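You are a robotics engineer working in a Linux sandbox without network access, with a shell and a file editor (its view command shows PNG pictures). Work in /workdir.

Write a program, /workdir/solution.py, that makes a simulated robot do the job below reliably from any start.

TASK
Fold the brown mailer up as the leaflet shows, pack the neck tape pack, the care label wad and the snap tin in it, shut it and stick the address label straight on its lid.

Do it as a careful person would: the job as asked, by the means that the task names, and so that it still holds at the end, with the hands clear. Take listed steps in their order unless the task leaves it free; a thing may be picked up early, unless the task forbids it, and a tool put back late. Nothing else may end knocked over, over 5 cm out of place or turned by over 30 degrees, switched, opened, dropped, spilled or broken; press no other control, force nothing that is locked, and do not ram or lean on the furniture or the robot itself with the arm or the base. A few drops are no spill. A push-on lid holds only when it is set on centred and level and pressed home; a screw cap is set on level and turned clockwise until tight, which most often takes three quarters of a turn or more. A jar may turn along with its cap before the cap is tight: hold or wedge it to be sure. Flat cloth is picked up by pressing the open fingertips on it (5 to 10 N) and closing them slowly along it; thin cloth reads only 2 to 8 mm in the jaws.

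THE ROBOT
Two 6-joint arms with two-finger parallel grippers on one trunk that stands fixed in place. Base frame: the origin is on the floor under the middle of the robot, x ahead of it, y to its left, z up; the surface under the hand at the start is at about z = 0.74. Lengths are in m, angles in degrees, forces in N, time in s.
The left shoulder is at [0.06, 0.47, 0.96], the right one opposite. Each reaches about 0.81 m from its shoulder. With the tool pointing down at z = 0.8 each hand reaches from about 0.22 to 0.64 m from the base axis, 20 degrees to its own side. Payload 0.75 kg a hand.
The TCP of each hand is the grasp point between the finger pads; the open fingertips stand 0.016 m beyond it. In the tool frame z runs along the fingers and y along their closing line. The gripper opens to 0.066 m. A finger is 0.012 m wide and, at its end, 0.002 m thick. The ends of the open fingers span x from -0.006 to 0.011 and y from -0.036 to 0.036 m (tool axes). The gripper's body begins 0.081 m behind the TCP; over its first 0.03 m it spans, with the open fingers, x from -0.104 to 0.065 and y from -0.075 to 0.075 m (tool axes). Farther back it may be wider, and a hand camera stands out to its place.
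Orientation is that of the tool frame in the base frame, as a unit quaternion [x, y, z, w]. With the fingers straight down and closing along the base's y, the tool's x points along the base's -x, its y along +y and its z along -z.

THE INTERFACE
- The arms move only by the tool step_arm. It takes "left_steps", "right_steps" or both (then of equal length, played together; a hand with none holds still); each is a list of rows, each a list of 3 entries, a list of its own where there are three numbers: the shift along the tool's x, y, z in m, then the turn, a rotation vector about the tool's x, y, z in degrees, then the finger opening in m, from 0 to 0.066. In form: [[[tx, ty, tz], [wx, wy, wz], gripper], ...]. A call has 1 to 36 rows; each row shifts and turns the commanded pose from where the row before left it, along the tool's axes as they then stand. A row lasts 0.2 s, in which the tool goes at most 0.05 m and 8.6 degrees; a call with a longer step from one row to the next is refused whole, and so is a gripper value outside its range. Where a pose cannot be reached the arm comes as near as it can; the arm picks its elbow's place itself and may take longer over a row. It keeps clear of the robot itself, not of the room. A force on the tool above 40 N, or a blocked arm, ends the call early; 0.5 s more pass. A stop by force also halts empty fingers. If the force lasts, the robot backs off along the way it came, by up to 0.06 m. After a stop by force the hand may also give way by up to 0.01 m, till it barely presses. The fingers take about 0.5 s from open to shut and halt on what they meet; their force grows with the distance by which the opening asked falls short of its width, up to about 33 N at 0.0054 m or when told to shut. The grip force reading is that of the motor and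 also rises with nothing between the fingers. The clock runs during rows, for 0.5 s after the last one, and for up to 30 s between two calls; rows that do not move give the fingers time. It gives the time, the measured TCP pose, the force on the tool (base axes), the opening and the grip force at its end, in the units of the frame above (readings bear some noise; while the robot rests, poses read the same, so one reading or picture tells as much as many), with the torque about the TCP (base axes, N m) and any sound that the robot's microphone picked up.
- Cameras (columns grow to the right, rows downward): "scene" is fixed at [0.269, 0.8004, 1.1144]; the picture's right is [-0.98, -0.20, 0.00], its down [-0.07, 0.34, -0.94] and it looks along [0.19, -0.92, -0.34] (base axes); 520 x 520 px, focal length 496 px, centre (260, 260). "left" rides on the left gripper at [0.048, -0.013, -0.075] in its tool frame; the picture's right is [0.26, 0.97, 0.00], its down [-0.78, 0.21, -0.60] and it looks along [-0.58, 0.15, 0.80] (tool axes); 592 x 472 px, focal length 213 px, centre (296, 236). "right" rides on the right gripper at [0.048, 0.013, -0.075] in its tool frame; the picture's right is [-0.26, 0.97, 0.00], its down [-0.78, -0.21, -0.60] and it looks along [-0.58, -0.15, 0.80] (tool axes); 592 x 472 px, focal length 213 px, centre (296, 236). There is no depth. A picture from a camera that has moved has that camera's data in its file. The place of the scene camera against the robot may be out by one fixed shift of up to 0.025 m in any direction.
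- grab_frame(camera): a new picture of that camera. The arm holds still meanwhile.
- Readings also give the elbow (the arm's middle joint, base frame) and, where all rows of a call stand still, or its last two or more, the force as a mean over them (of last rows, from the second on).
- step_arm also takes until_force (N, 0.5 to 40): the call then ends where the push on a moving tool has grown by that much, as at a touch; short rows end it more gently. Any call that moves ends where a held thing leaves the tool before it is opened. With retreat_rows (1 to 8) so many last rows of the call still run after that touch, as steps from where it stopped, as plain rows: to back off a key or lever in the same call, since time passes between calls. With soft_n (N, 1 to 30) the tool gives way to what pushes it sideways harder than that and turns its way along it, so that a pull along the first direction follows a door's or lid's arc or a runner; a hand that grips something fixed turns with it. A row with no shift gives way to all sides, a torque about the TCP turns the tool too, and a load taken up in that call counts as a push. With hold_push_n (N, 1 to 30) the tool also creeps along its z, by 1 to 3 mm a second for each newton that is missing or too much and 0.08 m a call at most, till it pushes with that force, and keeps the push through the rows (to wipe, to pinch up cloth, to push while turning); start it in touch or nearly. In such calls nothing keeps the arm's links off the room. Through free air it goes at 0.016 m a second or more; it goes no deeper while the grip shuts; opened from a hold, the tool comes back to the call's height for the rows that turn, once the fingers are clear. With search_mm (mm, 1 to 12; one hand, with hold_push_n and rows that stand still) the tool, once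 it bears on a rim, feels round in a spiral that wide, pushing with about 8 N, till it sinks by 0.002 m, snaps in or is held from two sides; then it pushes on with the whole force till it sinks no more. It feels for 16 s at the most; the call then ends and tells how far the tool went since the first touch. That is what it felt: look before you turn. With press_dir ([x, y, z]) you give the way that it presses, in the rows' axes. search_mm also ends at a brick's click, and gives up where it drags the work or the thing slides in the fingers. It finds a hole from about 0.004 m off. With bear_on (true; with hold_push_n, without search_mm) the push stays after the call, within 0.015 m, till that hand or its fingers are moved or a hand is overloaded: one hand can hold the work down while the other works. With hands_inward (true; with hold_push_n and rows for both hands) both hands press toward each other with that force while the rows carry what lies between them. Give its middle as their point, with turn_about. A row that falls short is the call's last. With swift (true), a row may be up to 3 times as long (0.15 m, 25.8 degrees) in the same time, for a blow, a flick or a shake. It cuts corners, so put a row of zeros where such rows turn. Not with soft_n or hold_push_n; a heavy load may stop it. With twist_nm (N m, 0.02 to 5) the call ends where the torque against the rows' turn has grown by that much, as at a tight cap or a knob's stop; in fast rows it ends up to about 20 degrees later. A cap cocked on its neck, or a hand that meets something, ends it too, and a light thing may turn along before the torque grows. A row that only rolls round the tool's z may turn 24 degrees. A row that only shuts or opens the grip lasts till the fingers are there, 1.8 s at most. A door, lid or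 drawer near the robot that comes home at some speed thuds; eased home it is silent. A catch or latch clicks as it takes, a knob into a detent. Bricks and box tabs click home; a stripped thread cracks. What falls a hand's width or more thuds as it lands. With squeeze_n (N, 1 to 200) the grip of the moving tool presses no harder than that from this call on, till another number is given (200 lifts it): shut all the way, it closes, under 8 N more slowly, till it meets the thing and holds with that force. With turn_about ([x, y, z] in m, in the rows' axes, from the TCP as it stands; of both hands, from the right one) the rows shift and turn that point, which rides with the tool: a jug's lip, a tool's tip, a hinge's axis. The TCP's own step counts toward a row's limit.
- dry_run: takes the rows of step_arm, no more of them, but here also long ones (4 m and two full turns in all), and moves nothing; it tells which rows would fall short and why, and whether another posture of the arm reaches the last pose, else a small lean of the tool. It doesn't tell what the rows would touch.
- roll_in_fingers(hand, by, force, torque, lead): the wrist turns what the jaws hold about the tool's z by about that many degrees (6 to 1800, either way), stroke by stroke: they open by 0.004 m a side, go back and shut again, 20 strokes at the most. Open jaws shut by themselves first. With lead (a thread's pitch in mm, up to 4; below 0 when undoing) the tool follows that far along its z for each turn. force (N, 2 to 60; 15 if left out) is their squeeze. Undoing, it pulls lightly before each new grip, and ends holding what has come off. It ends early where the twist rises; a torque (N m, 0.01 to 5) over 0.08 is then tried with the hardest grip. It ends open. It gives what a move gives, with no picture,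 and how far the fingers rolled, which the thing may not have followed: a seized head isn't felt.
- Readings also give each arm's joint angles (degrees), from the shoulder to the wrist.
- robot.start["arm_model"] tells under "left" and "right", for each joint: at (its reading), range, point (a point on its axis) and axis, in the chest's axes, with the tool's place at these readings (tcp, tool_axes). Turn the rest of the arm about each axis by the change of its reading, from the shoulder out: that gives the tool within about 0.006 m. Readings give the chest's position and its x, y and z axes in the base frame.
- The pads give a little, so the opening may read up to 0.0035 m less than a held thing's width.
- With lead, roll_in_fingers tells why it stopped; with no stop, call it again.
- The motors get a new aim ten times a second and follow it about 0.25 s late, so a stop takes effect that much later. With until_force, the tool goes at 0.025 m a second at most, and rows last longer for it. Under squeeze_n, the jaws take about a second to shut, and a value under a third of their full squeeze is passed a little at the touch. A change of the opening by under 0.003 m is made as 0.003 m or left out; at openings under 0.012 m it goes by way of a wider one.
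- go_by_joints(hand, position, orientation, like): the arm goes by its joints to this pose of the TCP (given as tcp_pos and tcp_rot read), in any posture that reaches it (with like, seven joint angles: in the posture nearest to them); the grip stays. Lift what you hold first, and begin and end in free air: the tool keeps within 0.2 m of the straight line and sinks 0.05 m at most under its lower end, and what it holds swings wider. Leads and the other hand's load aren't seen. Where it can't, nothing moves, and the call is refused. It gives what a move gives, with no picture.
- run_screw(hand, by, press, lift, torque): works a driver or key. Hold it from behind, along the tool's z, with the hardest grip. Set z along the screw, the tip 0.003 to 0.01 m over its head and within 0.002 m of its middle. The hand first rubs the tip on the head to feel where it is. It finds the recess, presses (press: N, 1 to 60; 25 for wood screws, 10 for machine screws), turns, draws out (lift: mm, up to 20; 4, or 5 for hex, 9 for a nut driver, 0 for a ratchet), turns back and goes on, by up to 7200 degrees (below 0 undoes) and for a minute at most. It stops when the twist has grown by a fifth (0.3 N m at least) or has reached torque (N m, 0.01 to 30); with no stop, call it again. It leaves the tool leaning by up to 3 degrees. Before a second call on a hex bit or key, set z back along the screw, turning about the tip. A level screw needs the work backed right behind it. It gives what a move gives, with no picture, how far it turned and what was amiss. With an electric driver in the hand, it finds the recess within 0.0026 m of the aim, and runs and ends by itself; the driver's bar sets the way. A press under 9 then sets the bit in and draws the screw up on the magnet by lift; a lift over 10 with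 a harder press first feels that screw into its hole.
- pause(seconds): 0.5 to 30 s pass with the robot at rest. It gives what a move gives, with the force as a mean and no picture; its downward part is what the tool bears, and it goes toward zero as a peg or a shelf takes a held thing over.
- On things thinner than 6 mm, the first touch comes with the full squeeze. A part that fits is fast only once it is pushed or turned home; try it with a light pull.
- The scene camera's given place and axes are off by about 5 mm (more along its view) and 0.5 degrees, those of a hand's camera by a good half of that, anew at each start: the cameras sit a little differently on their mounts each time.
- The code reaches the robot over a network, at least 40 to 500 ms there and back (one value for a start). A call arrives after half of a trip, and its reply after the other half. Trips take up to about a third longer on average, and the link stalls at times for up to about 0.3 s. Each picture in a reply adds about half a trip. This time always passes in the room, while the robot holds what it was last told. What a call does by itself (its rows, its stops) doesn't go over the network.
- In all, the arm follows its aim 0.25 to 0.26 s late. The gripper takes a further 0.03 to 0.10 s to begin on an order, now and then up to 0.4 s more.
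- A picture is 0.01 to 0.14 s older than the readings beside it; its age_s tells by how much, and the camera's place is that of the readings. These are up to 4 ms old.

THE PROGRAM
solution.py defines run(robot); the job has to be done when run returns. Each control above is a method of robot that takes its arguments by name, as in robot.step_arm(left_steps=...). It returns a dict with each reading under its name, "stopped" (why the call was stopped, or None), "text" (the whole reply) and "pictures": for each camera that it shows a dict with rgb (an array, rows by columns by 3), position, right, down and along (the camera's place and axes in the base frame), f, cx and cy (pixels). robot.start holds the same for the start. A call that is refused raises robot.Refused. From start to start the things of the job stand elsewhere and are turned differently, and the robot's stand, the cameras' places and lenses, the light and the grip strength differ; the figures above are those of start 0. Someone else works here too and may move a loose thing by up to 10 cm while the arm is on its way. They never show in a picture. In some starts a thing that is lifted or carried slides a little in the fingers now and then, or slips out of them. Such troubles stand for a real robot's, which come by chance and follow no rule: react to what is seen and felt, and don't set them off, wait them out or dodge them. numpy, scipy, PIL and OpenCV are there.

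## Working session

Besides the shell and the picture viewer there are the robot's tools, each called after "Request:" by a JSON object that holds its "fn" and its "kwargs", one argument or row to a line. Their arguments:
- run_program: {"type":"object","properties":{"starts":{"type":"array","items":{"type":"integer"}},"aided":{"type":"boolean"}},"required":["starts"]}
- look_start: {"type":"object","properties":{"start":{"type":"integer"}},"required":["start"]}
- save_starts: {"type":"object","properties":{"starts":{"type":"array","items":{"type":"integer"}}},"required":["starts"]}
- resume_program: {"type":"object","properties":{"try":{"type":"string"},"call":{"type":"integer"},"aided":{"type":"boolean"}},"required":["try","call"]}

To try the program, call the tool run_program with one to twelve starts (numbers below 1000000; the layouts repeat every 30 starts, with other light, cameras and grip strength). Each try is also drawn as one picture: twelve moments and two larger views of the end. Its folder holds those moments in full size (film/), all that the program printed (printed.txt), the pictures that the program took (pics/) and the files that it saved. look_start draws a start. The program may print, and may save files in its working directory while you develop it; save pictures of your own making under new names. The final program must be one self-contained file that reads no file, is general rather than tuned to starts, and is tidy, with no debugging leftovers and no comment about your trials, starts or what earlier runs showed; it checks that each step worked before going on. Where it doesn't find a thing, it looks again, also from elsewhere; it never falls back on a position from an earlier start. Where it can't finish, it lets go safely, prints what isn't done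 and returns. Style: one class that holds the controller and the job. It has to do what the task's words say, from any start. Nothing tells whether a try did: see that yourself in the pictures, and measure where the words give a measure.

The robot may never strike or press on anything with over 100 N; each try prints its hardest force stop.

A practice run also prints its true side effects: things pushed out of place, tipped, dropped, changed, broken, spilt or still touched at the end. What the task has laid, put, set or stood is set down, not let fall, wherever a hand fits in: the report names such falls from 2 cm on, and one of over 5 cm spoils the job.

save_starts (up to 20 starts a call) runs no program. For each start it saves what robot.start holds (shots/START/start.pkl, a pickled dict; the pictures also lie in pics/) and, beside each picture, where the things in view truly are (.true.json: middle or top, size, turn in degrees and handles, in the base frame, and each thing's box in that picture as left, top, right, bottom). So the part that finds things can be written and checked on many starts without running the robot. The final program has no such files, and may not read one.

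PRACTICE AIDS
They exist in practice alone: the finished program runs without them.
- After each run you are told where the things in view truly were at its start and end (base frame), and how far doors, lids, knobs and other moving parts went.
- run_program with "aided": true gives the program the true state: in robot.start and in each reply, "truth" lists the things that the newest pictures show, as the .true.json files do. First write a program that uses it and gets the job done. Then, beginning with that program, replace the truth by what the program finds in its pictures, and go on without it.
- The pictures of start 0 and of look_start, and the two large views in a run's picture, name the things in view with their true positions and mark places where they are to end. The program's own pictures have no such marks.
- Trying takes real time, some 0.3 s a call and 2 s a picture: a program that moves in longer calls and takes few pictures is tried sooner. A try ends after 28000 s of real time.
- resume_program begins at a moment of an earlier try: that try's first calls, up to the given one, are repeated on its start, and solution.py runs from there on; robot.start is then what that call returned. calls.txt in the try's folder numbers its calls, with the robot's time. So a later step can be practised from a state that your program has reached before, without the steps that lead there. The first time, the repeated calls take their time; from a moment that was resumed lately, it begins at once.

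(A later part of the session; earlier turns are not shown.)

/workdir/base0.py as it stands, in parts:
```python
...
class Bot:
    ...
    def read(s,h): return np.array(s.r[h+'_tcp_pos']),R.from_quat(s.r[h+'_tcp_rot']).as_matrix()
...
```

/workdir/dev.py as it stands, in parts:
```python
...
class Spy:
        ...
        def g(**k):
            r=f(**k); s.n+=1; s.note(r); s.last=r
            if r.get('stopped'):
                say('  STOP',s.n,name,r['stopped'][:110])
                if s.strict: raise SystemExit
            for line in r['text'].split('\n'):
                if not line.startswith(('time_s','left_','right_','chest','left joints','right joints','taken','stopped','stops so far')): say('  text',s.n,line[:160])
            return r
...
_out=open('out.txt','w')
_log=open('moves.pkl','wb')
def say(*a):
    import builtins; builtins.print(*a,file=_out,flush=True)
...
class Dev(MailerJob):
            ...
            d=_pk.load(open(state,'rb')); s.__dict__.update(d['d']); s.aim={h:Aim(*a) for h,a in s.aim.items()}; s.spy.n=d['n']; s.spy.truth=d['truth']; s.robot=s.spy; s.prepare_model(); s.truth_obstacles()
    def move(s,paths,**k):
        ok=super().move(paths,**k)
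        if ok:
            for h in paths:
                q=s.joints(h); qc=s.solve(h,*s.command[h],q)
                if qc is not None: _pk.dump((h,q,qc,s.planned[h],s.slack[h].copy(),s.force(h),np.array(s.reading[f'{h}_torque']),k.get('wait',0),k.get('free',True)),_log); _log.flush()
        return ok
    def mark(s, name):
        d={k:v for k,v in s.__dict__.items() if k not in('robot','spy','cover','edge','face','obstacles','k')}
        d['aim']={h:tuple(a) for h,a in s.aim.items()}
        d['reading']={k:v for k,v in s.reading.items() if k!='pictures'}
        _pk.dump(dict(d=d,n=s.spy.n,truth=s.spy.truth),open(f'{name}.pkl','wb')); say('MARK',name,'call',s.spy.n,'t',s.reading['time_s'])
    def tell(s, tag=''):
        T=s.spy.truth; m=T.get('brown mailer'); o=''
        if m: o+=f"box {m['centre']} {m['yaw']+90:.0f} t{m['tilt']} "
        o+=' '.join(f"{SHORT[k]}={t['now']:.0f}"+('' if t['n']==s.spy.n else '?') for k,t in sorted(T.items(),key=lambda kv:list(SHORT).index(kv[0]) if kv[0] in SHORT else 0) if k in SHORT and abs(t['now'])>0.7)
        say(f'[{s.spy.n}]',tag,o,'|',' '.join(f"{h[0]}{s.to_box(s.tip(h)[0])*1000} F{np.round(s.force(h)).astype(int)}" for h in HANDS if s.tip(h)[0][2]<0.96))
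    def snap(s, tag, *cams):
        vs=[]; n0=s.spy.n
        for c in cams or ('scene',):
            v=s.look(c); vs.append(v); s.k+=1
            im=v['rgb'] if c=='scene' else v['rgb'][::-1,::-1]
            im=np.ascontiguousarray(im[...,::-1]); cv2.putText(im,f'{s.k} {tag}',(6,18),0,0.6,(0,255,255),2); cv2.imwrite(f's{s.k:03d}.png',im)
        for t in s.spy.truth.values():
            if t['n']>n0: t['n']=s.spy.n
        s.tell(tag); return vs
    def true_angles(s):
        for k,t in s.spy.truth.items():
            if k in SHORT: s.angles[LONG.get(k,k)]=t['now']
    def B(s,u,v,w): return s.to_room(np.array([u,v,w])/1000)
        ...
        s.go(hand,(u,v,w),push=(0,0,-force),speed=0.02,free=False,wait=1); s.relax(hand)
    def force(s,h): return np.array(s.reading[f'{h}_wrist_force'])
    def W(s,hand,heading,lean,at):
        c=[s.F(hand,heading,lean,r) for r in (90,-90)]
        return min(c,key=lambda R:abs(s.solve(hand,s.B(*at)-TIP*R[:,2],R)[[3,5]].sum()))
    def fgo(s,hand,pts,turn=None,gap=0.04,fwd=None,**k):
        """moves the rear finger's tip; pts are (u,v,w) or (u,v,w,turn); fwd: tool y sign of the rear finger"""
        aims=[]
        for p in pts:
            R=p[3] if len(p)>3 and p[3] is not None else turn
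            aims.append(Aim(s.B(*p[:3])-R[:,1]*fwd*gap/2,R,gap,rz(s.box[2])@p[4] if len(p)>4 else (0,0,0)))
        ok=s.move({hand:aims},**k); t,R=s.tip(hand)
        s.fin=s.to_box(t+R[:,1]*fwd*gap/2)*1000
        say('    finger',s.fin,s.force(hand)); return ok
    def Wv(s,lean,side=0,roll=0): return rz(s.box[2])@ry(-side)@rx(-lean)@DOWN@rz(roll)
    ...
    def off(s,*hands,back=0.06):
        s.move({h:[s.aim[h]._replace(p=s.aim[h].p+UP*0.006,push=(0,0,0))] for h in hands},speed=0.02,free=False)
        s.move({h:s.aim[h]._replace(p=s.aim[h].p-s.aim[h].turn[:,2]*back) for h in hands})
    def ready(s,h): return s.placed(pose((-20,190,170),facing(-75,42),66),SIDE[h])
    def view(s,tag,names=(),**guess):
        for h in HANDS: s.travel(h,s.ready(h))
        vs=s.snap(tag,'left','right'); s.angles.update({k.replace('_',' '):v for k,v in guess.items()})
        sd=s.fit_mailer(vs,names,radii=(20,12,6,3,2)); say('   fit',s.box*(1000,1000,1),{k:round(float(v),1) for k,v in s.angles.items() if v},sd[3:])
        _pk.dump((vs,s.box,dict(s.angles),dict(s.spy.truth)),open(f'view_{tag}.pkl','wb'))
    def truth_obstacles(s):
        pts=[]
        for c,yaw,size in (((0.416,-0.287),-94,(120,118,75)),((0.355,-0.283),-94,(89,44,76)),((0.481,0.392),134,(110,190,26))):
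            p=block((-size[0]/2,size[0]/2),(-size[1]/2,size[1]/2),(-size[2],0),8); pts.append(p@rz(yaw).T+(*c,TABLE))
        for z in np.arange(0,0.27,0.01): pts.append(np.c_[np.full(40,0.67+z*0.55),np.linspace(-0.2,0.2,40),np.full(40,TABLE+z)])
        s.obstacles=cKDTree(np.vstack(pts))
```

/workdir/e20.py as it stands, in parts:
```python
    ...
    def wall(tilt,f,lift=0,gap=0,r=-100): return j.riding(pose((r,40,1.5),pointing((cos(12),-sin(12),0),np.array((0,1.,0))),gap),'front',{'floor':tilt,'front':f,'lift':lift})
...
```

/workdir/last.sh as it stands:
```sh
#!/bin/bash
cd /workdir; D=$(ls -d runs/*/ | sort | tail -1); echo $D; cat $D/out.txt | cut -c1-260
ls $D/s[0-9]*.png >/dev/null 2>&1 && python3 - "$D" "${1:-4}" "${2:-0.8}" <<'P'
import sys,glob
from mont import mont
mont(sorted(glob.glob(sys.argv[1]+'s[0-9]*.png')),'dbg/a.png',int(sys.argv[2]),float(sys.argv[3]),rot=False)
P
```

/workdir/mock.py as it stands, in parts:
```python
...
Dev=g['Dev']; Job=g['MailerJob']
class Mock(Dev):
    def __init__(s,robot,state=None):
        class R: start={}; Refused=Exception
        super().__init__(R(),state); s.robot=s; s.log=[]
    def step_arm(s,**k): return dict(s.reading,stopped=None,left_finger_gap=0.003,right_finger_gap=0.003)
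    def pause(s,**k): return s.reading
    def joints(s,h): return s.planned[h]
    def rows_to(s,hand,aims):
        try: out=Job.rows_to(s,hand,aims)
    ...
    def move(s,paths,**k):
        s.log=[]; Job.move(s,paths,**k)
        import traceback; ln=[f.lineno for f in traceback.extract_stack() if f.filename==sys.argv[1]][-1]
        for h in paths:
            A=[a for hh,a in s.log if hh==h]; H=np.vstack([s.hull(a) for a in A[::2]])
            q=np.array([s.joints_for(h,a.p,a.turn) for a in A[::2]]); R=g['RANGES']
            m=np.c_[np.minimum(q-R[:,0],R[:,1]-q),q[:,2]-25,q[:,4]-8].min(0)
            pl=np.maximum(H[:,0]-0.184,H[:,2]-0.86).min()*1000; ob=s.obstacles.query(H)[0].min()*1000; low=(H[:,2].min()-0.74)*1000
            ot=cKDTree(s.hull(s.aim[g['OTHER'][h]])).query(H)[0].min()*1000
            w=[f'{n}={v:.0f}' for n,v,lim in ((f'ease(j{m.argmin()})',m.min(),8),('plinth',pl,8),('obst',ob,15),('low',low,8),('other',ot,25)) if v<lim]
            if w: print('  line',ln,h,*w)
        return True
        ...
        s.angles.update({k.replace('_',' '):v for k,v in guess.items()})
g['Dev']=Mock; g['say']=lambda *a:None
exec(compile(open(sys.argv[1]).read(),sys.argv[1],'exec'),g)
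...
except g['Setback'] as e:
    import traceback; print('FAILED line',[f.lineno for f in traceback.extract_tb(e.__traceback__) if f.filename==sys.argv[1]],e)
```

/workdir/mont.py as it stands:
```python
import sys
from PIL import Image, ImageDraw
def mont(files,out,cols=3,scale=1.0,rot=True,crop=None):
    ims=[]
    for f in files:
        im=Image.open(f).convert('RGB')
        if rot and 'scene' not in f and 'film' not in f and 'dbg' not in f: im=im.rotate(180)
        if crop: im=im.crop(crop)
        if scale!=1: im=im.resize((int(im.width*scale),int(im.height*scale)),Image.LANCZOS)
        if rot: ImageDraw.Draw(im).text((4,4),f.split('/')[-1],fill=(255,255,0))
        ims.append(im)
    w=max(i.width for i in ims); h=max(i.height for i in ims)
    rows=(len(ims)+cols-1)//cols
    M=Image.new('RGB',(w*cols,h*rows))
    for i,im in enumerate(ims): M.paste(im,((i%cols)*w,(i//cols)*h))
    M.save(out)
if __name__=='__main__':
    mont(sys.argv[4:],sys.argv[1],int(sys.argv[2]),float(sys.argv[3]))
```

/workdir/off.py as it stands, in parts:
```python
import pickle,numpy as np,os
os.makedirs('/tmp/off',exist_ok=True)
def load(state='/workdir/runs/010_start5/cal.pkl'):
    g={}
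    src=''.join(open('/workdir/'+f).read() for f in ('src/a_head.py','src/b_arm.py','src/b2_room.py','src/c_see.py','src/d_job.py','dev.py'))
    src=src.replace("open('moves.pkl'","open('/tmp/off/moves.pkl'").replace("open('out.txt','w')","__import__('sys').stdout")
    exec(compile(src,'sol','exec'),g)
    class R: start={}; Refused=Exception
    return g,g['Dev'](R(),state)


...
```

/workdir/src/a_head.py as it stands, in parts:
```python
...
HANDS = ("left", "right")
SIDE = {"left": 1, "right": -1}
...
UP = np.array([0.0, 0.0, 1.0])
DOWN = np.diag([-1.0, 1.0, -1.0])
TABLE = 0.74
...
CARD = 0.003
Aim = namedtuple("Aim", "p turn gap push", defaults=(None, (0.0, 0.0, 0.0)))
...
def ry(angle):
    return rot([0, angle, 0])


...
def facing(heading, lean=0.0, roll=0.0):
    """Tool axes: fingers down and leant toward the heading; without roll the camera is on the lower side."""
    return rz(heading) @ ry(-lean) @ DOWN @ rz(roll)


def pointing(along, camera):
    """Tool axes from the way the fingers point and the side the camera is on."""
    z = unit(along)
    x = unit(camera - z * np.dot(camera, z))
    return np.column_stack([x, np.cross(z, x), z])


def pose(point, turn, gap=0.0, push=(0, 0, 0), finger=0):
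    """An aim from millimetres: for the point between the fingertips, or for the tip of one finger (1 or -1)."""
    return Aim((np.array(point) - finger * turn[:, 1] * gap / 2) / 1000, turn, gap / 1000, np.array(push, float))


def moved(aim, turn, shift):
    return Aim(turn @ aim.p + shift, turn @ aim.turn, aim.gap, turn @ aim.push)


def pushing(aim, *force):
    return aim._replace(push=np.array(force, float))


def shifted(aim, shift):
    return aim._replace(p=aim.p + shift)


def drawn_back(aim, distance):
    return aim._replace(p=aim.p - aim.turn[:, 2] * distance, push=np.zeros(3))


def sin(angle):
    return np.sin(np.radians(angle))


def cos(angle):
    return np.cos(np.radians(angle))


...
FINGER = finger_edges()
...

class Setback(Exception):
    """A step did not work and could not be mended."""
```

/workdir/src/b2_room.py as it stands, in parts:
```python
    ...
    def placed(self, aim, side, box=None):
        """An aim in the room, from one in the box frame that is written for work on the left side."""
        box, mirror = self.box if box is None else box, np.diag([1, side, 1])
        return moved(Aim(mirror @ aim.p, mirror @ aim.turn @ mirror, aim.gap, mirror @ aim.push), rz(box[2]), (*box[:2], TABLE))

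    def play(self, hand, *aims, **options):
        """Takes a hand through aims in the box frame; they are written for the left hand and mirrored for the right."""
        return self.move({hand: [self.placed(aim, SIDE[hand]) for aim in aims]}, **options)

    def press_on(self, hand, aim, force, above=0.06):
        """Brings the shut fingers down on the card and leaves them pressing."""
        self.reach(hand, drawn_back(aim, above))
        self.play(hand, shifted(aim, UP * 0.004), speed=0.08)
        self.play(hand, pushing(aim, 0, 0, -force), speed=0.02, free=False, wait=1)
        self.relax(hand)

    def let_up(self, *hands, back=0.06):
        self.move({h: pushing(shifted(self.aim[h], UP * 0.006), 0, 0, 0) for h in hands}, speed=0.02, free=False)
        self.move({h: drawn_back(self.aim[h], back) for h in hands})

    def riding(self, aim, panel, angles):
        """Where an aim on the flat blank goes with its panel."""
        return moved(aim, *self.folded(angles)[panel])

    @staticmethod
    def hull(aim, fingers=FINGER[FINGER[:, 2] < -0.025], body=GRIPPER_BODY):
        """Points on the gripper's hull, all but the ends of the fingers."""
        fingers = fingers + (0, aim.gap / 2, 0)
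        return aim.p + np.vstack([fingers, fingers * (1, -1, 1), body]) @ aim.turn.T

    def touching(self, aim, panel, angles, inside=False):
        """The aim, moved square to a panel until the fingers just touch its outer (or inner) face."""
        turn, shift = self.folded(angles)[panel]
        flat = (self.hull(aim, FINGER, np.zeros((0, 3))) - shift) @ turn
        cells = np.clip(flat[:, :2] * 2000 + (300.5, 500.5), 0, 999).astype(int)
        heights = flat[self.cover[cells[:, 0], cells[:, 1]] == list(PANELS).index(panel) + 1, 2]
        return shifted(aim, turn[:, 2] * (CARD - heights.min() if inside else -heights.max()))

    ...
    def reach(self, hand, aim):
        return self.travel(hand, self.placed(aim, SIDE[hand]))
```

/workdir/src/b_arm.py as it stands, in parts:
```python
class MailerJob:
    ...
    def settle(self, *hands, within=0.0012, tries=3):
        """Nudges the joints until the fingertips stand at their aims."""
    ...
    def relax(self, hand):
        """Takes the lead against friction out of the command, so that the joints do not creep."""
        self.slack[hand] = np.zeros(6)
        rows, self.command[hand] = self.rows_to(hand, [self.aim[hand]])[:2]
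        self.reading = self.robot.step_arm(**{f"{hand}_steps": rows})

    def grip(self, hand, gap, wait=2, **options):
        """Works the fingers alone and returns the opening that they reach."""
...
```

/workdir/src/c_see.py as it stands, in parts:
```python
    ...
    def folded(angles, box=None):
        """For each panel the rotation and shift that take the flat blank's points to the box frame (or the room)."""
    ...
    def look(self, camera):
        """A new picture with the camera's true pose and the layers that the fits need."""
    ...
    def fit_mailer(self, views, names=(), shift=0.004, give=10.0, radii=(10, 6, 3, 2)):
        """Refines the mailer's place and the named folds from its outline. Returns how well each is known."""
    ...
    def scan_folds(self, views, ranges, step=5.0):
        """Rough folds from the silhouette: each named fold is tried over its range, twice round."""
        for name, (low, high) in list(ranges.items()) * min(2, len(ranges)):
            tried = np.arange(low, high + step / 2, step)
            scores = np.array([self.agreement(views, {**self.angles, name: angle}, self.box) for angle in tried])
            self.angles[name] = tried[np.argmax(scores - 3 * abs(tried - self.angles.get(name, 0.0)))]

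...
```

View /workdir/dbg/a.png

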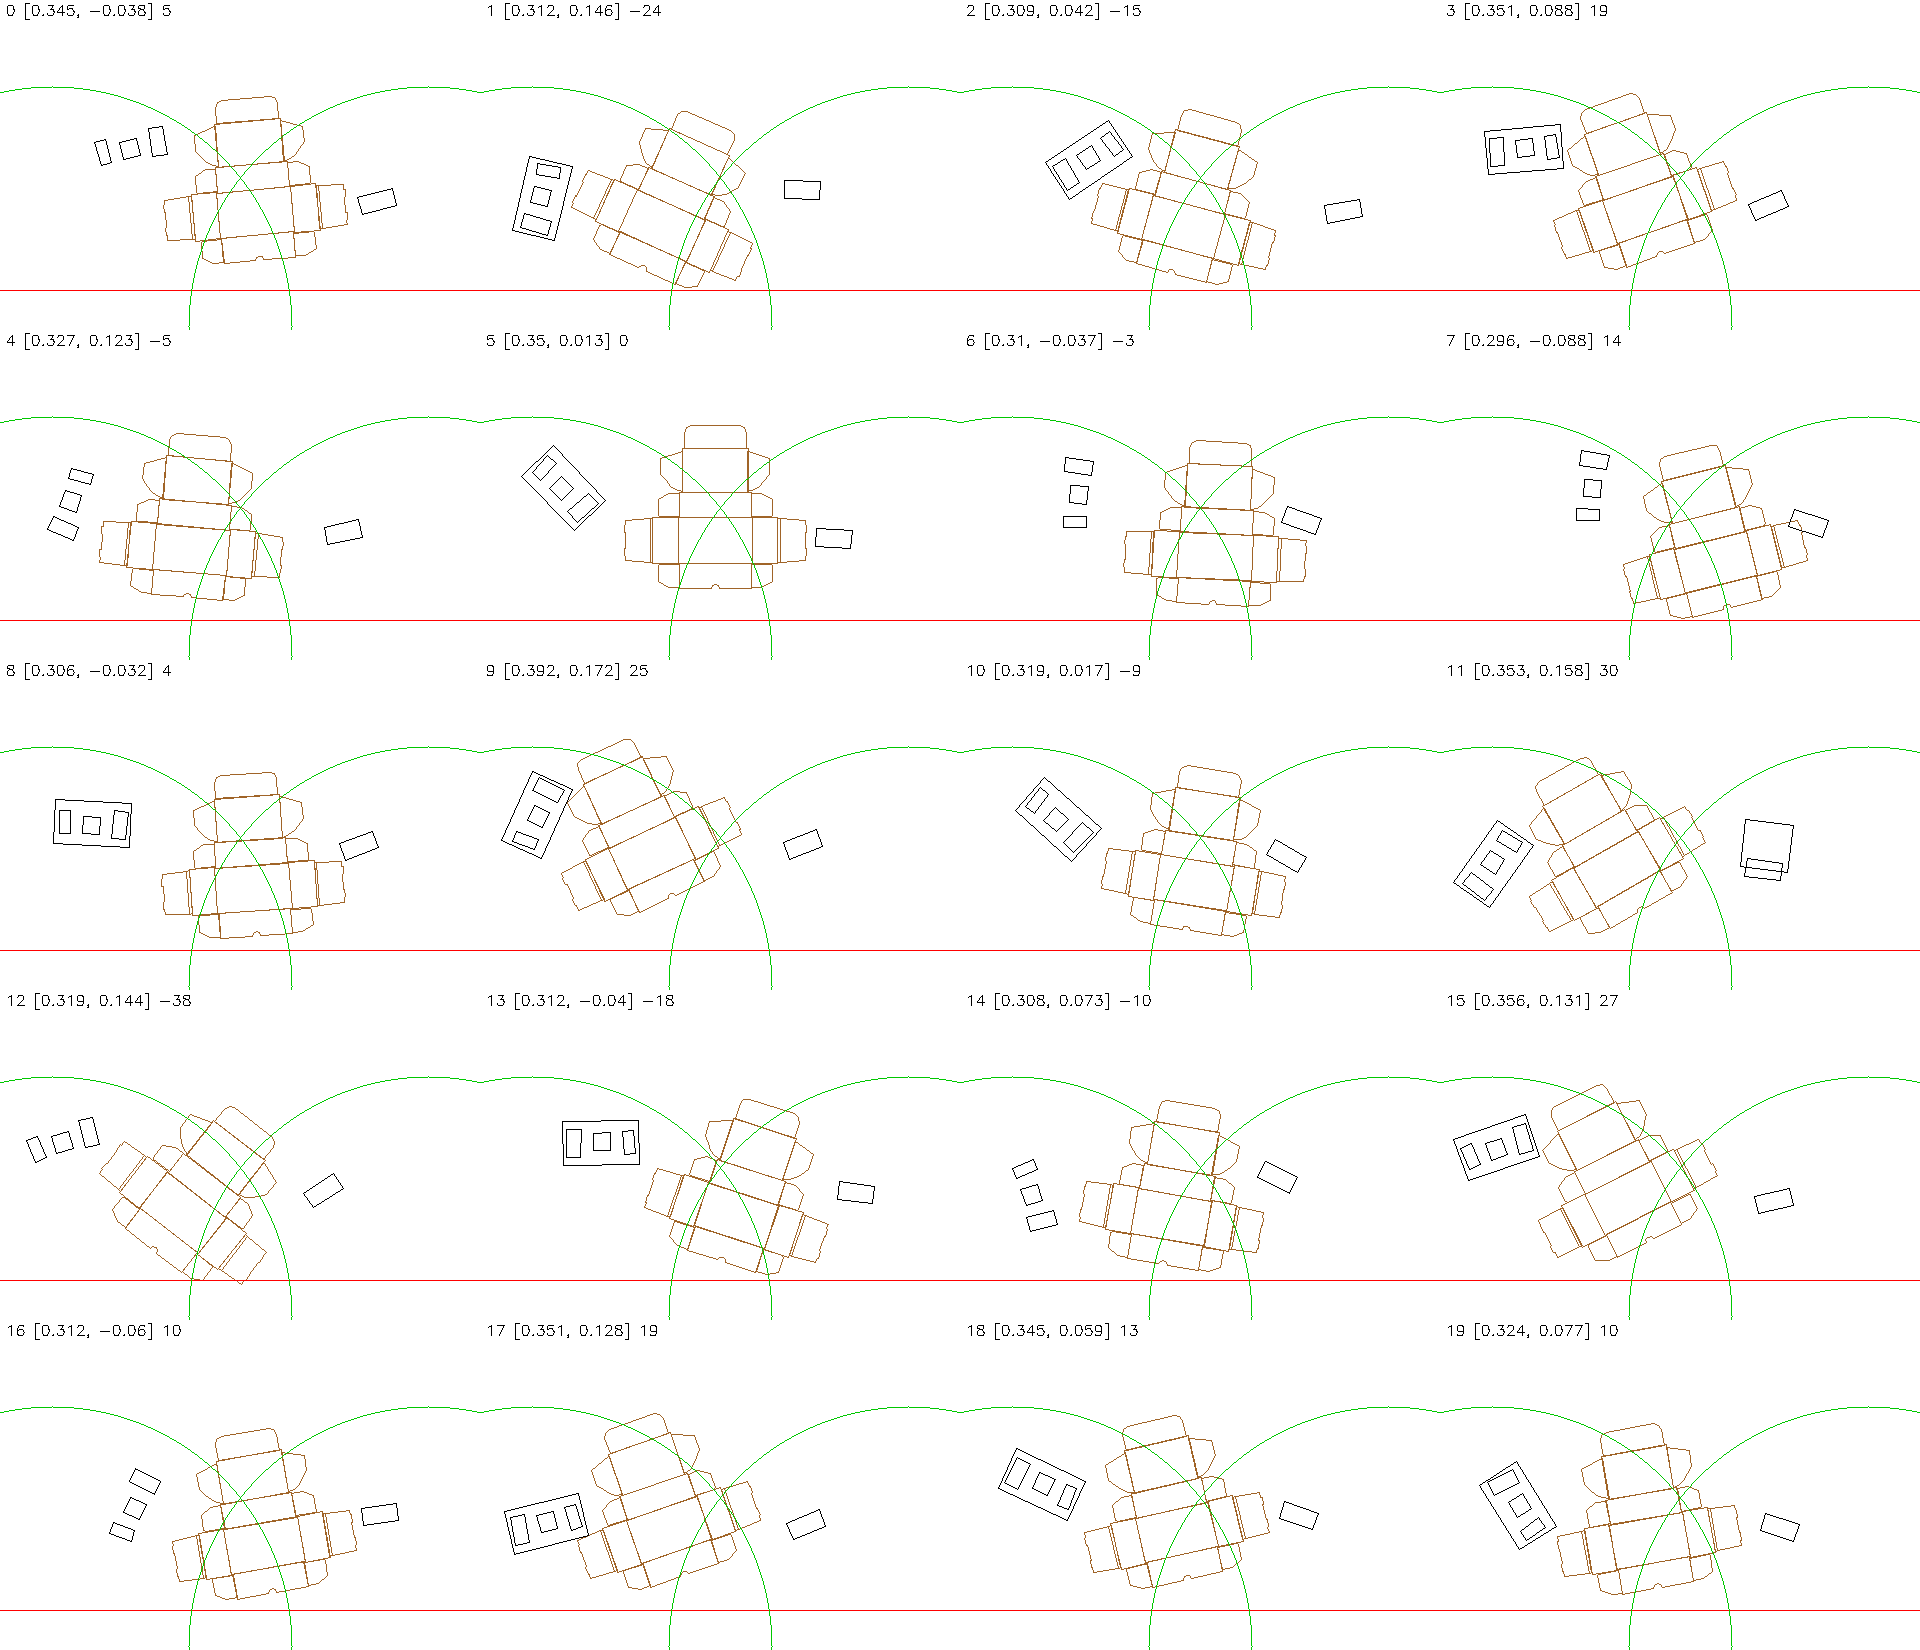

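```bash
cd /workdir && python3 - <<'P'
s=open('src/b2_room.py').read()
old=s[s.index('    def press_on'):s.index('    def let_up')]
new='''    def press_on(self, hand, aim, force=14, above=0.06):
        """Brings the fingers down on flat card and leaves them pressing. Returns the aim that they press at."""
        aim = shifted(aim, UP * (CARD - self.hull(aim, FINGER)[:, 2].min()))
        self.reach(hand, drawn_back(aim, above))
        self.play(hand, shifted(aim, UP * 0.004), speed=0.08)
        self.play(hand, pushing(aim, 0, 0, -force), speed=0.02, free=False, wait=1)
        self.relax(hand)
        return pushing(aim, 0, 0, -force)

'''
s=s.replace(old,new)
s=s.replace('''    def press_on''','''    def play_both(self, left, right, **options):
        return self.move({h: [self.placed(aim, SIDE[h]) for aim in aims] for h, aims in zip(HANDS, (left, right))},
                         **options)

    def press_on''',1)
open('src/b2_room.py','w').write(s)
P
cat > src/e_fold.py <<'P'

    # ---------------------------------------------------------------- small skills

    def stand_by(self, hand):
        self.reach(hand, pose((-20, 190, 170), facing(-75, 42), 66))

    def glance(self, cameras, ranges=None, **options):
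        """Looks with these cameras, and updates the mailer's place and the folds that have a range."""
        views = [self.look(camera) for camera in cameras]
        self.scan_folds(views, ranges or {})
        self.fit_mailer(views, list(ranges or {}), **{"radii": (20, 12, 6, 3, 2), **options})
        self.seen(views, ranges)  #D

    def observe(self, ranges=None):
        for hand in HANDS:
            self.stand_by(hand)
        self.glance(HANDS, ranges)

    def wait(self, seconds):
        self.reading = self.robot.pause(seconds=seconds)

    def pinch(self, hand):
        """Shuts the fingers, and tells whether there is card between them."""
        gap = self.grip(hand, 0.0)
        self.say("pinch", hand, gap)  #D
        return 0.0012 < gap < 0.006

    def hold_floor(self, hand, u=-20, v=25, gap=50):
        return self.press_on(hand, pose((u, v, 0), facing(-90, 22), gap))

    def drag(self, hand, goal):
        hold = self.hold_floor(hand)
        self.box = np.array(goal, float)
        self.play(hand, hold, speed=0.05, spin=12, free=False, wait=2)
        self.let_up(hand)

    def pry(self, hand, u, edge, hinge, turn, top):
        """Sets the outer fingertip on the table beside a flap, pushes into its edge and swings it up."""
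        def at(v, w, inward=0.0, down=0.0, slope=0.0):
            return pose((u, v, w), turn, 40, (0, -inward * cos(slope), -inward * sin(slope) - down), finger=1)

        def arc(angle, inward=7.0, down=0.0, radius=edge - hinge - 1.2):
            return at(hinge + radius * cos(angle), table + radius * sin(angle), inward, down, angle)

        self.reach(hand, at(edge + 7, 45))
        self.glance([hand], radii=(10, 6, 3, 2))
        self.play(hand, at(edge + 5, 7), speed=0.06)
        self.settle(hand)
        self.play(hand, at(edge + 5, 2), at(edge + 5, 2, down=8), speed=0.02, free=False, wait=1)
        tip, axes = self.tip(hand)
        table = 1000 * (tip[2] + SIDE[hand] * axes[2, 1] * 0.02 - TABLE)
        self.play(hand, arc(0, down=8), speed=0.02, free=False, wait=1)
        self.play(hand, arc(0, down=5), arc(0, down=2.5), arc(0), arc(3), *map(arc, np.linspace(10, top, 6)),
                  speed=0.05, free=False)
        self.play(hand, arc(top - 5, 0, 0, edge - hinge + 20), speed=0.05, free=False)

    # ---------------------------------------------------------------- front and back walls

    def lift_wing(self):
        self.press_on("right", pose((178, 30, 0), facing(-55, 45)), 15)
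        self.pry("left", 183, 136.3, 81.6, ry(-8) @ facing(-90, 14, -90), 62)
        self.glance(["left"], {"left wing": (0, 45)})
        self.let_up("right")

    def on_lid(self, back, gap=0.0, **angles):
        """The left hand's pinch on the lid's edge, with the back wall at this angle."""
        return self.riding(LID_PINCH._replace(gap=gap), "lid", {"back": back, **angles})

    def take_lid(self):
        """Slips a finger under the lifted wing, raises the lid on it and pinches the lid."""
        def fork(v, angle, lift=2, lean=52):
            return pose((56.6 + 113.4 * cos(angle), v, lift + 113.4 * sin(angle)), facing(-90, lean, 90 + 0.95 * angle),
                        40, finger=-1)

        self.hold_floor("right", -25)
        self.reach("left", fork(160, 0, 50, 40))
        self.play("left", fork(145, 0, 5, 40), speed=0.08)
        self.play("left", fork(108, 0, 5, 40), fork(100, 6, 3, 40), speed=0.05)
        self.play("left", fork(90, 13, lean=44), fork(76, 20), *[fork(66, a) for a in (28, 45, 60, 75, 85)], speed=0.08)
        self.play("left", self.on_lid(78, 0.04), speed=0.05)
        held = self.pinch("left")
        self.angles["back"] = 78
        self.let_up("right")
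        return held

    def take_front(self):
        """Tips the blank up by its lid, so that the right hand can pinch the front wall."""
        self.stand_by("right")
        self.play("left", *[self.on_lid(b, lift=3) for b in (100, 120, 138)], speed=0.1, wait=1)
        self.snap("138", "right")  #D
        self.play("left", *[self.on_lid(b, lift=12) for b in (120, 100, 80)], self.on_lid(60, lift=35),
                  self.on_lid(48, lift=48), self.on_lid(35, lift=55), speed=0.1, wait=2)
        self.angles.update(back=65, floor=30, lift=55)
        self.reach("right", drawn_back(self.on_front(0, 0.066, slant=15), 0.06))
        views = [self.look(h) for h in HANDS]
        scores = {tilt: self.agreement(views, {**self.angles, "floor": tilt, "back": 35 + tilt}, self.box)
                  for tilt in range(0, 56, 3)}
        tilt = max(scores, key=scores.get)
        self.angles.update(floor=tilt, back=35 + tilt)
        self.fit_mailer(views, ("floor", "back", "lift"), radii=(20, 12, 6, 3, 2))
        self.seen(views, ("floor", "back", "lift"))  #D
        aim = self.on_front(0, 0.066, slant=10)
        self.play("right", drawn_back(aim, 0.04), aim, speed=0.06)
        return self.pinch("right")

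    def on_front(self, front, gap=0.0, slant=0.0, **angles):
        """The right hand's pinch on the front wall's edge."""
        angles = {**self.angles, **angles}
        aim, steeper = (self.riding(FRONT_PINCH, "front", {**angles, "front": front + more}) for more in (0, slant))
        return Aim(aim.p, steeper.turn, gap)

    def raise_front(self):
        tilt, back = self.angles["floor"], self.angles["back"]
        stages = [(28, tilt, 30), (45, 0.7 * tilt, 12), (62, 0.35 * tilt, 0), (90, 0, -1), (103, 0, -1), (115, 0, -1)]
        self.play_both([self.on_lid(back, floor=t, lift=lift) for _, t, lift in stages],
                       [self.on_front(front, floor=t, lift=lift) for front, t, lift in stages], speed=0.06, free=False)
        self.angles.update(floor=0, lift=0)
        self.snap("115", "left", "scene")  #D
        self.play("right", *[self.on_front(front) for front in (100, 80, 66)], speed=0.08, free=False)
        self.grip("right", 0.04)
        self.move({"right": drawn_back(self.aim["right"], 0.05)})
        self.angles["front"] = 55

    def crease_front(self):
        """Pushes the front wall far over and keeps it there, so that it springs back to about upright."""
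        def push(angle):
            spot = self.riding(pose((-104, 12, 0), DOWN), "front", {"front": angle})
            return self.touching(Aim(spot.p, facing(-15, 10, -15), 0.06), "front", {"front": angle})

        self.reach("right", shifted(push(50), (-0.003, 0, 0.07)))
        self.glance(["right"], {"front": (30, 90)})
        first = self.angles["front"] - 8
        self.play("right", shifted(push(first), (-0.003, 0, 0.03)), push(first), speed=0.06)
        self.play("right", *map(push, np.linspace(first + 10, 165, 9)), speed=0.06, free=False)
        self.wait(12)
        self.snap("front deep", "right", "left")  #D
        self.play("right", *map(push, np.linspace(165, 72, 7)), speed=0.08)
        self.move({"right": shifted(self.aim["right"], UP * 0.06)})
        self.angles["front"] = 83

    def crease_back(self, lid=-40):
        self.stand_by("right")
        stages = np.linspace(self.angles["back"], 150, 7)
        self.play("left", *[self.on_lid(b, lid=np.interp(b, (90, 150), (0, lid))) for b in stages], speed=0.08, free=False)
        self.wait(12)
        self.snap("back deep", "right", "scene")  #D
        self.play("left", *[self.on_lid(b, lid=np.interp(b, (84, 150), (lid / 2, lid)), lift=2) for b in (135, 118, 100, 84)],
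                  speed=0.08, free=False)
        self.grip("left", 0.04)
        self.move({"left": drawn_back(self.aim["left"], 0.08)})
        self.angles.update(back=84, lid=lid / 2)
P
python3 - <<'P'
s=open('/workdir/src/a_head.py').read()
s=s.replace('''

class Setback''','''LID_PINCH = pose((170, 66, 1.5), pointing((-sin(33), -cos(33), 0), np.array([1.0, 0, 0])))
FRONT_PINCH = pose((-100, 40, 1.5), pointing((cos(12), -sin(12), 0), np.array([0, 1.0, 0])))


class Setback''')
open('/workdir/src/a_head.py','w').write(s)
s=open('/workdir/dev.py').read()
a=s.index('    def B(s'); b=s.index('    def truth_obstacles')
s=s[:a]+'''    def force(s,h): return np.array(s.reading[f'{h}_wrist_force'])
    def say(s,*a): say('   ',*a)
    def seen(s,views,names=()):
        s.keep(views,'see'); n0=s.spy.n-len(views)
        for t in s.spy.truth.values():
            if t['n']>n0: t['n']=s.spy.n
        s.tell('see'); say('      fit',s.box*(1000,1000,1),{k:round(float(s.angles[k]),1) for k in names or ()})
        _pk.dump(([{k:v for k,v in w.items() if k not in('blue','brown','dark','card')} for w in views],s.box,dict(s.angles),dict(s.spy.truth)),open(f'view{s.spy.n}.pkl','wb'))
    def keep(s,views,tag):
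        for v in views:
            s.k+=1; im=v['rgb'] if v['camera']=='scene' else v['rgb'][::-1,::-1]
            im=np.ascontiguousarray(im[...,::-1]); cv2.putText(im,f'{s.k} {tag} {s.spy.n}',(6,18),0,0.6,(0,255,255),2); cv2.imwrite(f's{s.k:03d}.png',im)
'''+s[b:]
a=s.index('    def snap(s'); b=s.index('    def true_angles')
s=s[:a]+'''    def snap(s, tag, *cams):
        n0=s.spy.n; vs=[s.look(c) for c in cams or ('scene',)]; s.keep(vs,tag)
        for t in s.spy.truth.values():
            if t['n']>n0: t['n']=s.spy.n
        s.tell(tag); return vs
'''+s[b:]
a=s.index('    def move(s'); b=s.index('    def mark(s')
s=s[:a]+s[b:]
s=s.replace("_log=open('moves.pkl','wb')\n","")
open('/workdir/dev.py','w').write(s)
s=open('/workdir/mock.py').read()
a=s.index('    def view(s'); b=s.index("g['Dev']=Mock")
s=s[:a]+'''    def scan_folds(s,*a,**k): pass
    def seen(s,*a): pass
    def agreement(s,v,angles,box): return -abs(angles.get('floor',0)-30)
'''+s[b:]
s=s.replace("ln=[f.lineno for f in traceback.extract_stack() if f.filename==sys.argv[1]][-1]","ln=where(traceback.extract_stack())")
s=s.replace("class Mock","""SRC=g['SRC'].split('\\n')
def where(st):
    st=[f for f in st if f.filename==sys.argv[1] or f.filename=='sol' and f.name not in('play','play_both','reach','travel','move','rows_to')]
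    return '>'.join(f.name if f.filename=='sol' else str(f.lineno) for f in st)+(' `'+SRC[st[-1].lineno-1].strip()[:60]+'`' if st[-1].filename=='sol' else '')
class Mock""")
s=s.replace("[f.lineno for f in traceback.extract_tb(e.__traceback__) if f.filename==sys.argv[1]]","where(traceback.extract_tb(e.__traceback__))")
open('/workdir/mock.py','w').write(s)
s=open('/workdir/off.py').read()
s=s.replace("""''.join(open('/workdir/'+f).read() for f in ('src/a_head.py','src/b_arm.py','src/b2_room.py','src/c_see.py','src/d_job.py','dev.py'))""","""''.join(open(f).read() for f in sorted(glob.glob('/workdir/src/*.py'))+['/workdir/dev.py']); g['SRC']=src""").replace("import pickle,","import glob,pickle,")
open('/workdir/off.py','w').write(s)
P
mv src/b_arm.py src/b1_arm.py; mkdir -p old; mv e[0-9].py e1?.py e2[0-6].py ba.py base0.py flat.py geo.py gripview.py gv2.py kfit*.py kin*.py leaf.py rect.py stiff.py old/ 
cat > mk.sh <<'P'
#!/bin/bash
cd /workdir; cat $(LC_ALL=C ls src/*.py) dev.py $1 > solution.py; python3 -c "import ast;ast.parse(open('solution.py').read())"
P
cat > e27.py <<'P'
def run(robot):
    j=Dev(robot,'/workdir/runs/010_start5/cal.pkl')
    j.drag('right',(0.32,0.04,0)); j.observe(); j.mark('dragged')
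    j.lift_wing(); j.mark('wing')
    if not j.take_lid(): return
    j.mark('lid')
    if not j.take_front(): return
    j.mark('front'); j.raise_front(); j.mark('raised')
    j.crease_front(); j.mark('cfront')
    j.crease_back(); j.observe({'front':(50,100),'back':(50,100),'lid':(-50,20)}); j.mark('walls')
P
python3 mock.py e27.py
```

```text
  line 4>lift_wing>press_on `self.reach(hand, drawn_back(aim, above))` right ease(j7)=-0
  line 4>lift_wing>press_on `self.play(hand, shifted(aim, UP * 0.004), speed=0.08)` right ease(j7)=-0
  line 4>lift_wing>press_on `self.play(hand, pushing(aim, 0, 0, -force), speed=0.02, free` right ease(j7)=0
  line 4>lift_wing>let_up `self.move({h: pushing(shifted(self.aim[h], UP * 0.006), 0, 0` right ease(j7)=0
  line 4>lift_wing>let_up `self.move({h: drawn_back(self.aim[h], back) for h in hands})` right ease(j7)=0
  line 5>take_lid>hold_floor>press_on `self.reach(hand, drawn_back(aim, above))` right ease(j7)=4
  line 7>take_front `self.play("left", *[self.on_lid(b, lift=3) for b in (100, 12` left ease(j3)=6 plinth=-6
  line 7>take_front `self.play("left", *[self.on_lid(b, lift=12) for b in (120, 1` left plinth=4
  line 7>take_front `self.play("right", drawn_back(aim, 0.04), aim, speed=0.06)` right plinth=0
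  line 8>raise_front `self.play_both([self.on_lid(back, floor=t, lift=lift) for _,` right plinth=6
  line 8>raise_front `self.play("right", *[self.on_front(front) for front in (100,` right plinth=-28
  line 8>raise_front `self.move({"right": drawn_back(self.aim["right"], 0.05)})` right plinth=-15
  line 9>crease_front `self.reach("right", shifted(push(50), (-0.003, 0, 0.07)))` right plinth=-1
  line 9>crease_front `self.play("right", shifted(push(first), (-0.003, 0, 0.03)), ` right plinth=-33
  line 9>crease_front `self.play("right", *map(push, np.linspace(first + 10, 165, 9` right plinth=-26
  line 9>crease_front `self.play("right", *map(push, np.linspace(165, 72, 7)), spee` right plinth=-7
mock ok
```

```bash
cd /workdir && python3 - <<'P'
s=open('src/e_fold.py').read()
a=s.index('    def raise_front'); b=s.index('    def crease_back')
s=s[:a]+'''    def raise_front(self):
        """Lowers the blank while the front wall comes up, then presses that wall far over with the outer finger."""
        def press(angle, force=0.0):
            spot = self.riding(pose((-102, 40, 0), DOWN), "front", {"front": angle}).p * 1000
            turn = ry(np.interp(angle, (90, 105, 140), (0, 12, -5))) @ facing(-90, 12)
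            return pose(spot, turn, 62, (0.25 * force, 0, -force), finger=-1)

        tilt, back = self.angles["floor"], self.angles["back"]
        stages = [(28, tilt, 35), (45, 0.7 * tilt, 16), (62, 0.35 * tilt, 2), (90, 0, -1), (105, 0, -1)]
        self.play_both([self.on_lid(back, floor=t, lift=lift) for _, t, lift in stages],
                       [self.on_front(front, floor=t, lift=lift) for front, t, lift in stages], speed=0.06, free=False)
        self.angles.update(floor=0, lift=0)
        self.snap("105", "left", "right")  #D
        self.play("right", press(105), speed=0.06, free=False)
        self.play("right", press(115, 2), press(128, 4), press(141, 6), press(141, 10), speed=0.04, free=False)
        self.wait(12)
        self.snap("front deep", "right", "left")  #D
        self.play("right", *map(press, (135, 120, 100, 80, 70)), speed=0.06)
        self.move({"right": shifted(self.aim["right"], UP * 0.06)})
        self.angles["front"] = 83

'''+s[b:]
s=s.replace("for b in (100, 120, 138)], speed=0.1, wait=1)","for b in (100, 115, 130)], speed=0.1, wait=1)").replace('self.snap("138"','self.snap("130"').replace("for b in (120, 100, 80)], self.on_lid(60","for b in (115, 100, 80)], self.on_lid(60")
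s=s.replace("self.on_lid(48, lift=48), self.on_lid(35, lift=55)","self.on_lid(48, lift=52), self.on_lid(35, lift=62)").replace("floor=30, lift=55","floor=30, lift=62")
s=s.replace('pose((178, 30, 0), facing(-55, 45)), 15','pose((165, 30, 0), facing(-55, 33)), 15')
open('src/e_fold.py','w').write(s)
P
sed -i "s/    j.crease_front(); j.mark('cfront')//; s/(0.32,0.04,0)/(0.33,0.04,0)/" e27.py; python3 mock.py e27.py
```

```text
  line 7>take_front `self.play("right", drawn_back(aim, 0.04), aim, speed=0.06)` right plinth=7
  line 8>raise_front `self.play_both([self.on_lid(back, floor=t, lift=lift) for _,` right plinth=8
mock ok
```

```bash
cd /workdir && ./mk.sh e27.py
```

```text
(no output)
```

Request:
{"fn": "resume_program", "kwargs": {
  "try": "010_start5",
  "call": 37,
  "aided": true
}}

```text
start 5: the program ran to its end; ended at 152 s after 49 calls; force stops 0; side effects: tp box lid is still touched; tp box left dust is still touched; picture: runs/046_start5/film.png
truly, at the start (base frame, m): brown mailer middle [0.35, 0.013, 0.741], turned -90.0 degrees; neck tape pack middle [0.432, 0.344, 0.756], turned 131.0 degrees; brown mailer inside top [0.354, 0.013, 0.743], turned -90.0 degrees; care label wad middle [0.531, 0.441, 0.757], turned 138.0 degrees; snap tin middle [0.48, 0.397, 0.757], turned 134.0 degrees; address label middle [0.355, -0.283, 0.816], turned -94.0 degrees; brown mailer front wall middle [0.263, 0.013, 0.741], turned to 0.0 degrees (shut 90.0, open 0.0); brown mailer right front ear middle [0.263, -0.102, 0.741], turned to -0.0 degrees (shut 90.0, open 0.0); trim board middle [0.481, 0.392, 0.744], turned 134.0 degrees; brown mailer right outer wall middle [0.35, -0.112, 0.741], turned to -0.0 degrees (shut 90.0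, open 0.0); brown mailer left front ear middle [0.264, 0.128, 0.741], turned to -0.0 degrees (shut 90.0, open 0.0); brown mailer right wall top middle [0.35, -0.147, 0.741], turned to 0.0 degrees (shut 90.0, open 0.0); brown mailer back wall middle [0.439, 0.013, 0.741], turned to -0.0 degrees (shut 90.0, open 0.0); brown mailer left outer wall middle [0.351, 0.138, 0.741], turned to -0.0 degrees (shut 90.0, open 0.0); brown mailer right back ear middle [0.437, -0.102, 0.741], turned to 0.0 degrees (shut 90.0, open 0.0); brown mailer right inner wall middle [0.35, -0.181, 0.741], turned to 0.0 degrees (shut 90.0, open 0.0)
truly, at the end (base frame, m): brown mailer middle [0.348, 0.011, 0.816], turned -91.0 degrees; neck tape pack middle [0.432, 0.344, 0.756], turned 131.0 degrees; brown mailer inside top [0.353, 0.011, 0.816], turned -91.0 degrees; care label wad middle [0.531, 0.441, 0.757], turned 138.0 degrees; snap tin middle [0.48, 0.397, 0.757], turned 134.0 degrees; address label middle [0.355, -0.283, 0.816], turned -94.0 degrees; brown mailer left lid wing middle [0.501, 0.113, 0.873], turned to 2.1 degrees (shut 90.0, open 0.0); brown mailer front wall middle [0.263, 0.013, 0.836], turned to 1.3 degrees (shut 90.0, open 0.0); brown mailer left back ear middle [0.43, 0.124, 0.82], turned to 0.0 degrees (shut 90.0, open 0.0); brown mailer lid middle [0.499, 0.008, 0.872], turned to -1.4 degrees (shut 90.0, open 0.0); brown mailer right front ear middle [0.262, -0.102, 0.837], turned to 0.5 degrees (shut 90.0, open 0.0); brown mailer tuck flap middle [0.566, 0.007, 0.92], turned to 0.0 degrees (shut 90.0, open 0.0); brown mailer back wall middle [0.429, 0.009, 0.822], turned to 50.0 degrees (shut 90.0, open 0.0); brown mailer left outer wall middle [0.351,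 0.136, 0.815], turned to 0.3 degrees (shut 90.0, open 0.0); brown mailer right outer wall middle [0.346, -0.114, 0.817], turned to 0.4 degrees (shut 90.0, open 0.0); brown mailer left wall top middle [0.352, 0.171, 0.815], turned to -0.0 degrees (shut 90.0, open 0.0)
truly, parts that move: brown mailer front wall turns from 90 (shut) to 0 (open) degrees: 0 at the start, 0 to 1.3 on the way, 1.3 at the end; brown mailer right front ear turns from 90 (shut) to 0 (open) degrees: -0 at the start, -0 to 0.5 on the way, 0.5 at the end; brown mailer right outer wall turns from 90 (shut) to 0 (open) degrees: -0 at the start, -0 to 0.4 on the way, 0.4 at the end; brown mailer left front ear turns from 90 (shut) to 0 (open) degrees: -0 at the start, -0 to 0.2 on the way, 0.2 at the end; brown mailer right wall top turns from 90 (shut) to 0 (open) degrees: 0 at the start, 0 to 0 on the way, -0 at the end; brown mailer back wall turns from 90 (shut) to 0 (open) degrees: -0 at the start, -0 to 118.6 on the way, 50 at the end; brown mailer left outer wall turns from 90 (shut) to 0 (open) degrees: -0 at the start, -0 to 0.3 on the way, 0.3 at the end; brown mailer right back ear turns from 90 (shut) to 0 (open) degrees: 0 at the start, 0 to 0 on the way, 0 at the end
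```

```bash
cd /workdir && ./last.sh 5 0.65
```

```text
runs/046_start5/
[48] see box [0.34, 0.026, 0.742] -1 t0  | l[-37.8 201.7 168.4] F[1 1 3] r[ -28.  -178.   172.2] F[6 6 0]
      fit [343.   27.1  -1. ] {}
MARK dragged call 48 t 76.8
[54] see box [0.34, 0.026, 0.742] -1 t0  | l[182.8 126.4  51.7] F[-10   6   0] r[164.6 -31.4   9.9] F[ 5  4 15]
      fit [343.3  27.1  -1. ] {}
[62] see box [0.34, 0.025, 0.742] -1 t0 lw=18 | l[179.9 105.6  68.2] F[11 -7 -3] r[165.1 -31.7   9.6] F[ 4  1 18]
      fit [343.   27.2  -1.4] {'left wing': 18.0}
MARK wing call 64 t 102.9
    pinch left 0.0024
MARK lid call 77 t 131.5
[80] 130 box [0.323, 0.009, 0.742] -3 t0 F=1? B=119 L=10 lw=4 | l[-15.9  61.8  93.5] F[ 3 -2  4] r[ -22.5 -191.9  167.9] F[ 5  4 -1]
[84] see box [0.348, 0.011, 0.816] -1 t13 F=1 B=50 L=-1 lw=2 | l[143.7  79.2 127.4] F[-12   4   2] r[-130.4  -33.8  182.9] F[ 0 -8  0]
      fit [350.4  11.2  -0.6] {'floor': 13.7, 'back': 49.4, 'lift': 61.7}
  text 85 right hand out of reach, approached as far as the arm can: row 6 (row 6: the arm would meet the robot's body; short by 0.007 m and 2.0 degrees)
    pinch right 0.0
```

View /workdir/dbg/a.png

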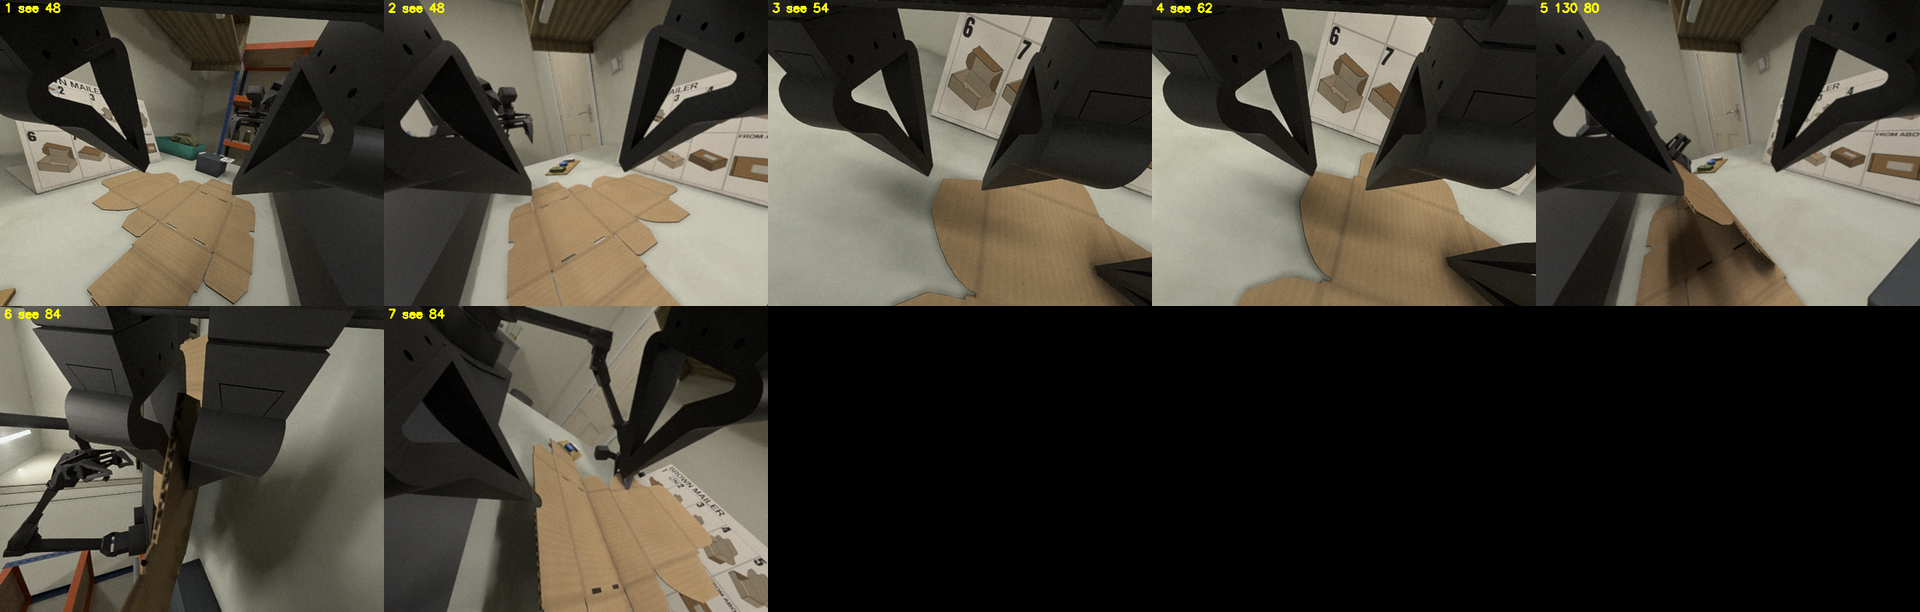

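```bash
cd /workdir && python3 - <<'P'
s=open('src/e_fold.py').read()
s=s.replace("self.on_lid(48, lift=52), self.on_lid(35, lift=62)","self.on_lid(45, lift=65), self.on_lid(28, lift=95)").replace("back=65, floor=30, lift=62","back=53, floor=25, lift=95").replace('"back": 35 + tilt','"back": 28 + tilt').replace("back=35 + tilt","back=28 + tilt")
s=s.replace('''        aim = self.on_front(0, 0.066, slant=10)''','''        self.lid_pinch = self.on_panel("left", "lid")
        aim = self.on_front(0, 0.066, slant=10)''')
s=s.replace("self.riding(LID_PINCH._replace(gap=gap)","self.riding(self.lid_pinch._replace(gap=gap)")
s=s.replace('''        self.hold_floor("right", -25)
''','''        self.lid_pinch = LID_PINCH
        self.hold_floor("right", -25)
''')
s=s.replace("stages = [(28, tilt, 35), (45, 0.7 * tilt, 16), (62, 0.35 * tilt, 2),","stages = [(28, tilt, 70), (45, 0.7 * tilt, 35), (65, 0.35 * tilt, 8),")
open('src/e_fold.py','w').write(s)
s=open('src/b2_room.py').read()
s=s.replace('''    @staticmethod
    def hull''','''    def on_panel(self, hand, panel):
        """The aim on the flat blank that the hand has now, if it rides with this panel."""
        turn, shift = self.folded(self.angles, self.box)[panel]
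        return self.placed(moved(self.aim[hand], turn.T, -turn.T @ shift - UP * TABLE), SIDE[hand], np.zeros(3))

    @staticmethod
    def hull''')
open('src/b2_room.py','w').write(s)
s=open('mock.py').read()
s=s.replace("angles.get('floor',0)-30","angles.get('floor',0)-24")
open('mock.py','w').write(s)
P
cat > e27.py <<'P'
def run(robot):
    j=Dev(robot,'/workdir/runs/046_start5/lid.pkl'); j.lid_pinch=LID_PINCH
    if not j.take_front(): return
    j.mark('front'); j.raise_front(); j.mark('raised')
    j.crease_back(); j.observe({'front':(50,100),'back':(50,100),'lid':(-50,20)}); j.mark('walls')
P
python3 mock.py e27.py && ./mk.sh e27.py
```

```text
  line 3>take_front `self.play("left", *[self.on_lid(b, lift=12) for b in (115, 1` left ease(j1)=2
  UNREACHABLE left [156.7  66.  124.7] [ 20.2  68.4  40.   72.4  95.4 135.3]
FAILED line 4>raise_front `self.play_both([self.on_lid(back, floor=t, lift=lift) for _,` the left hand cannot reach [0.5 0.1 0.9]
```

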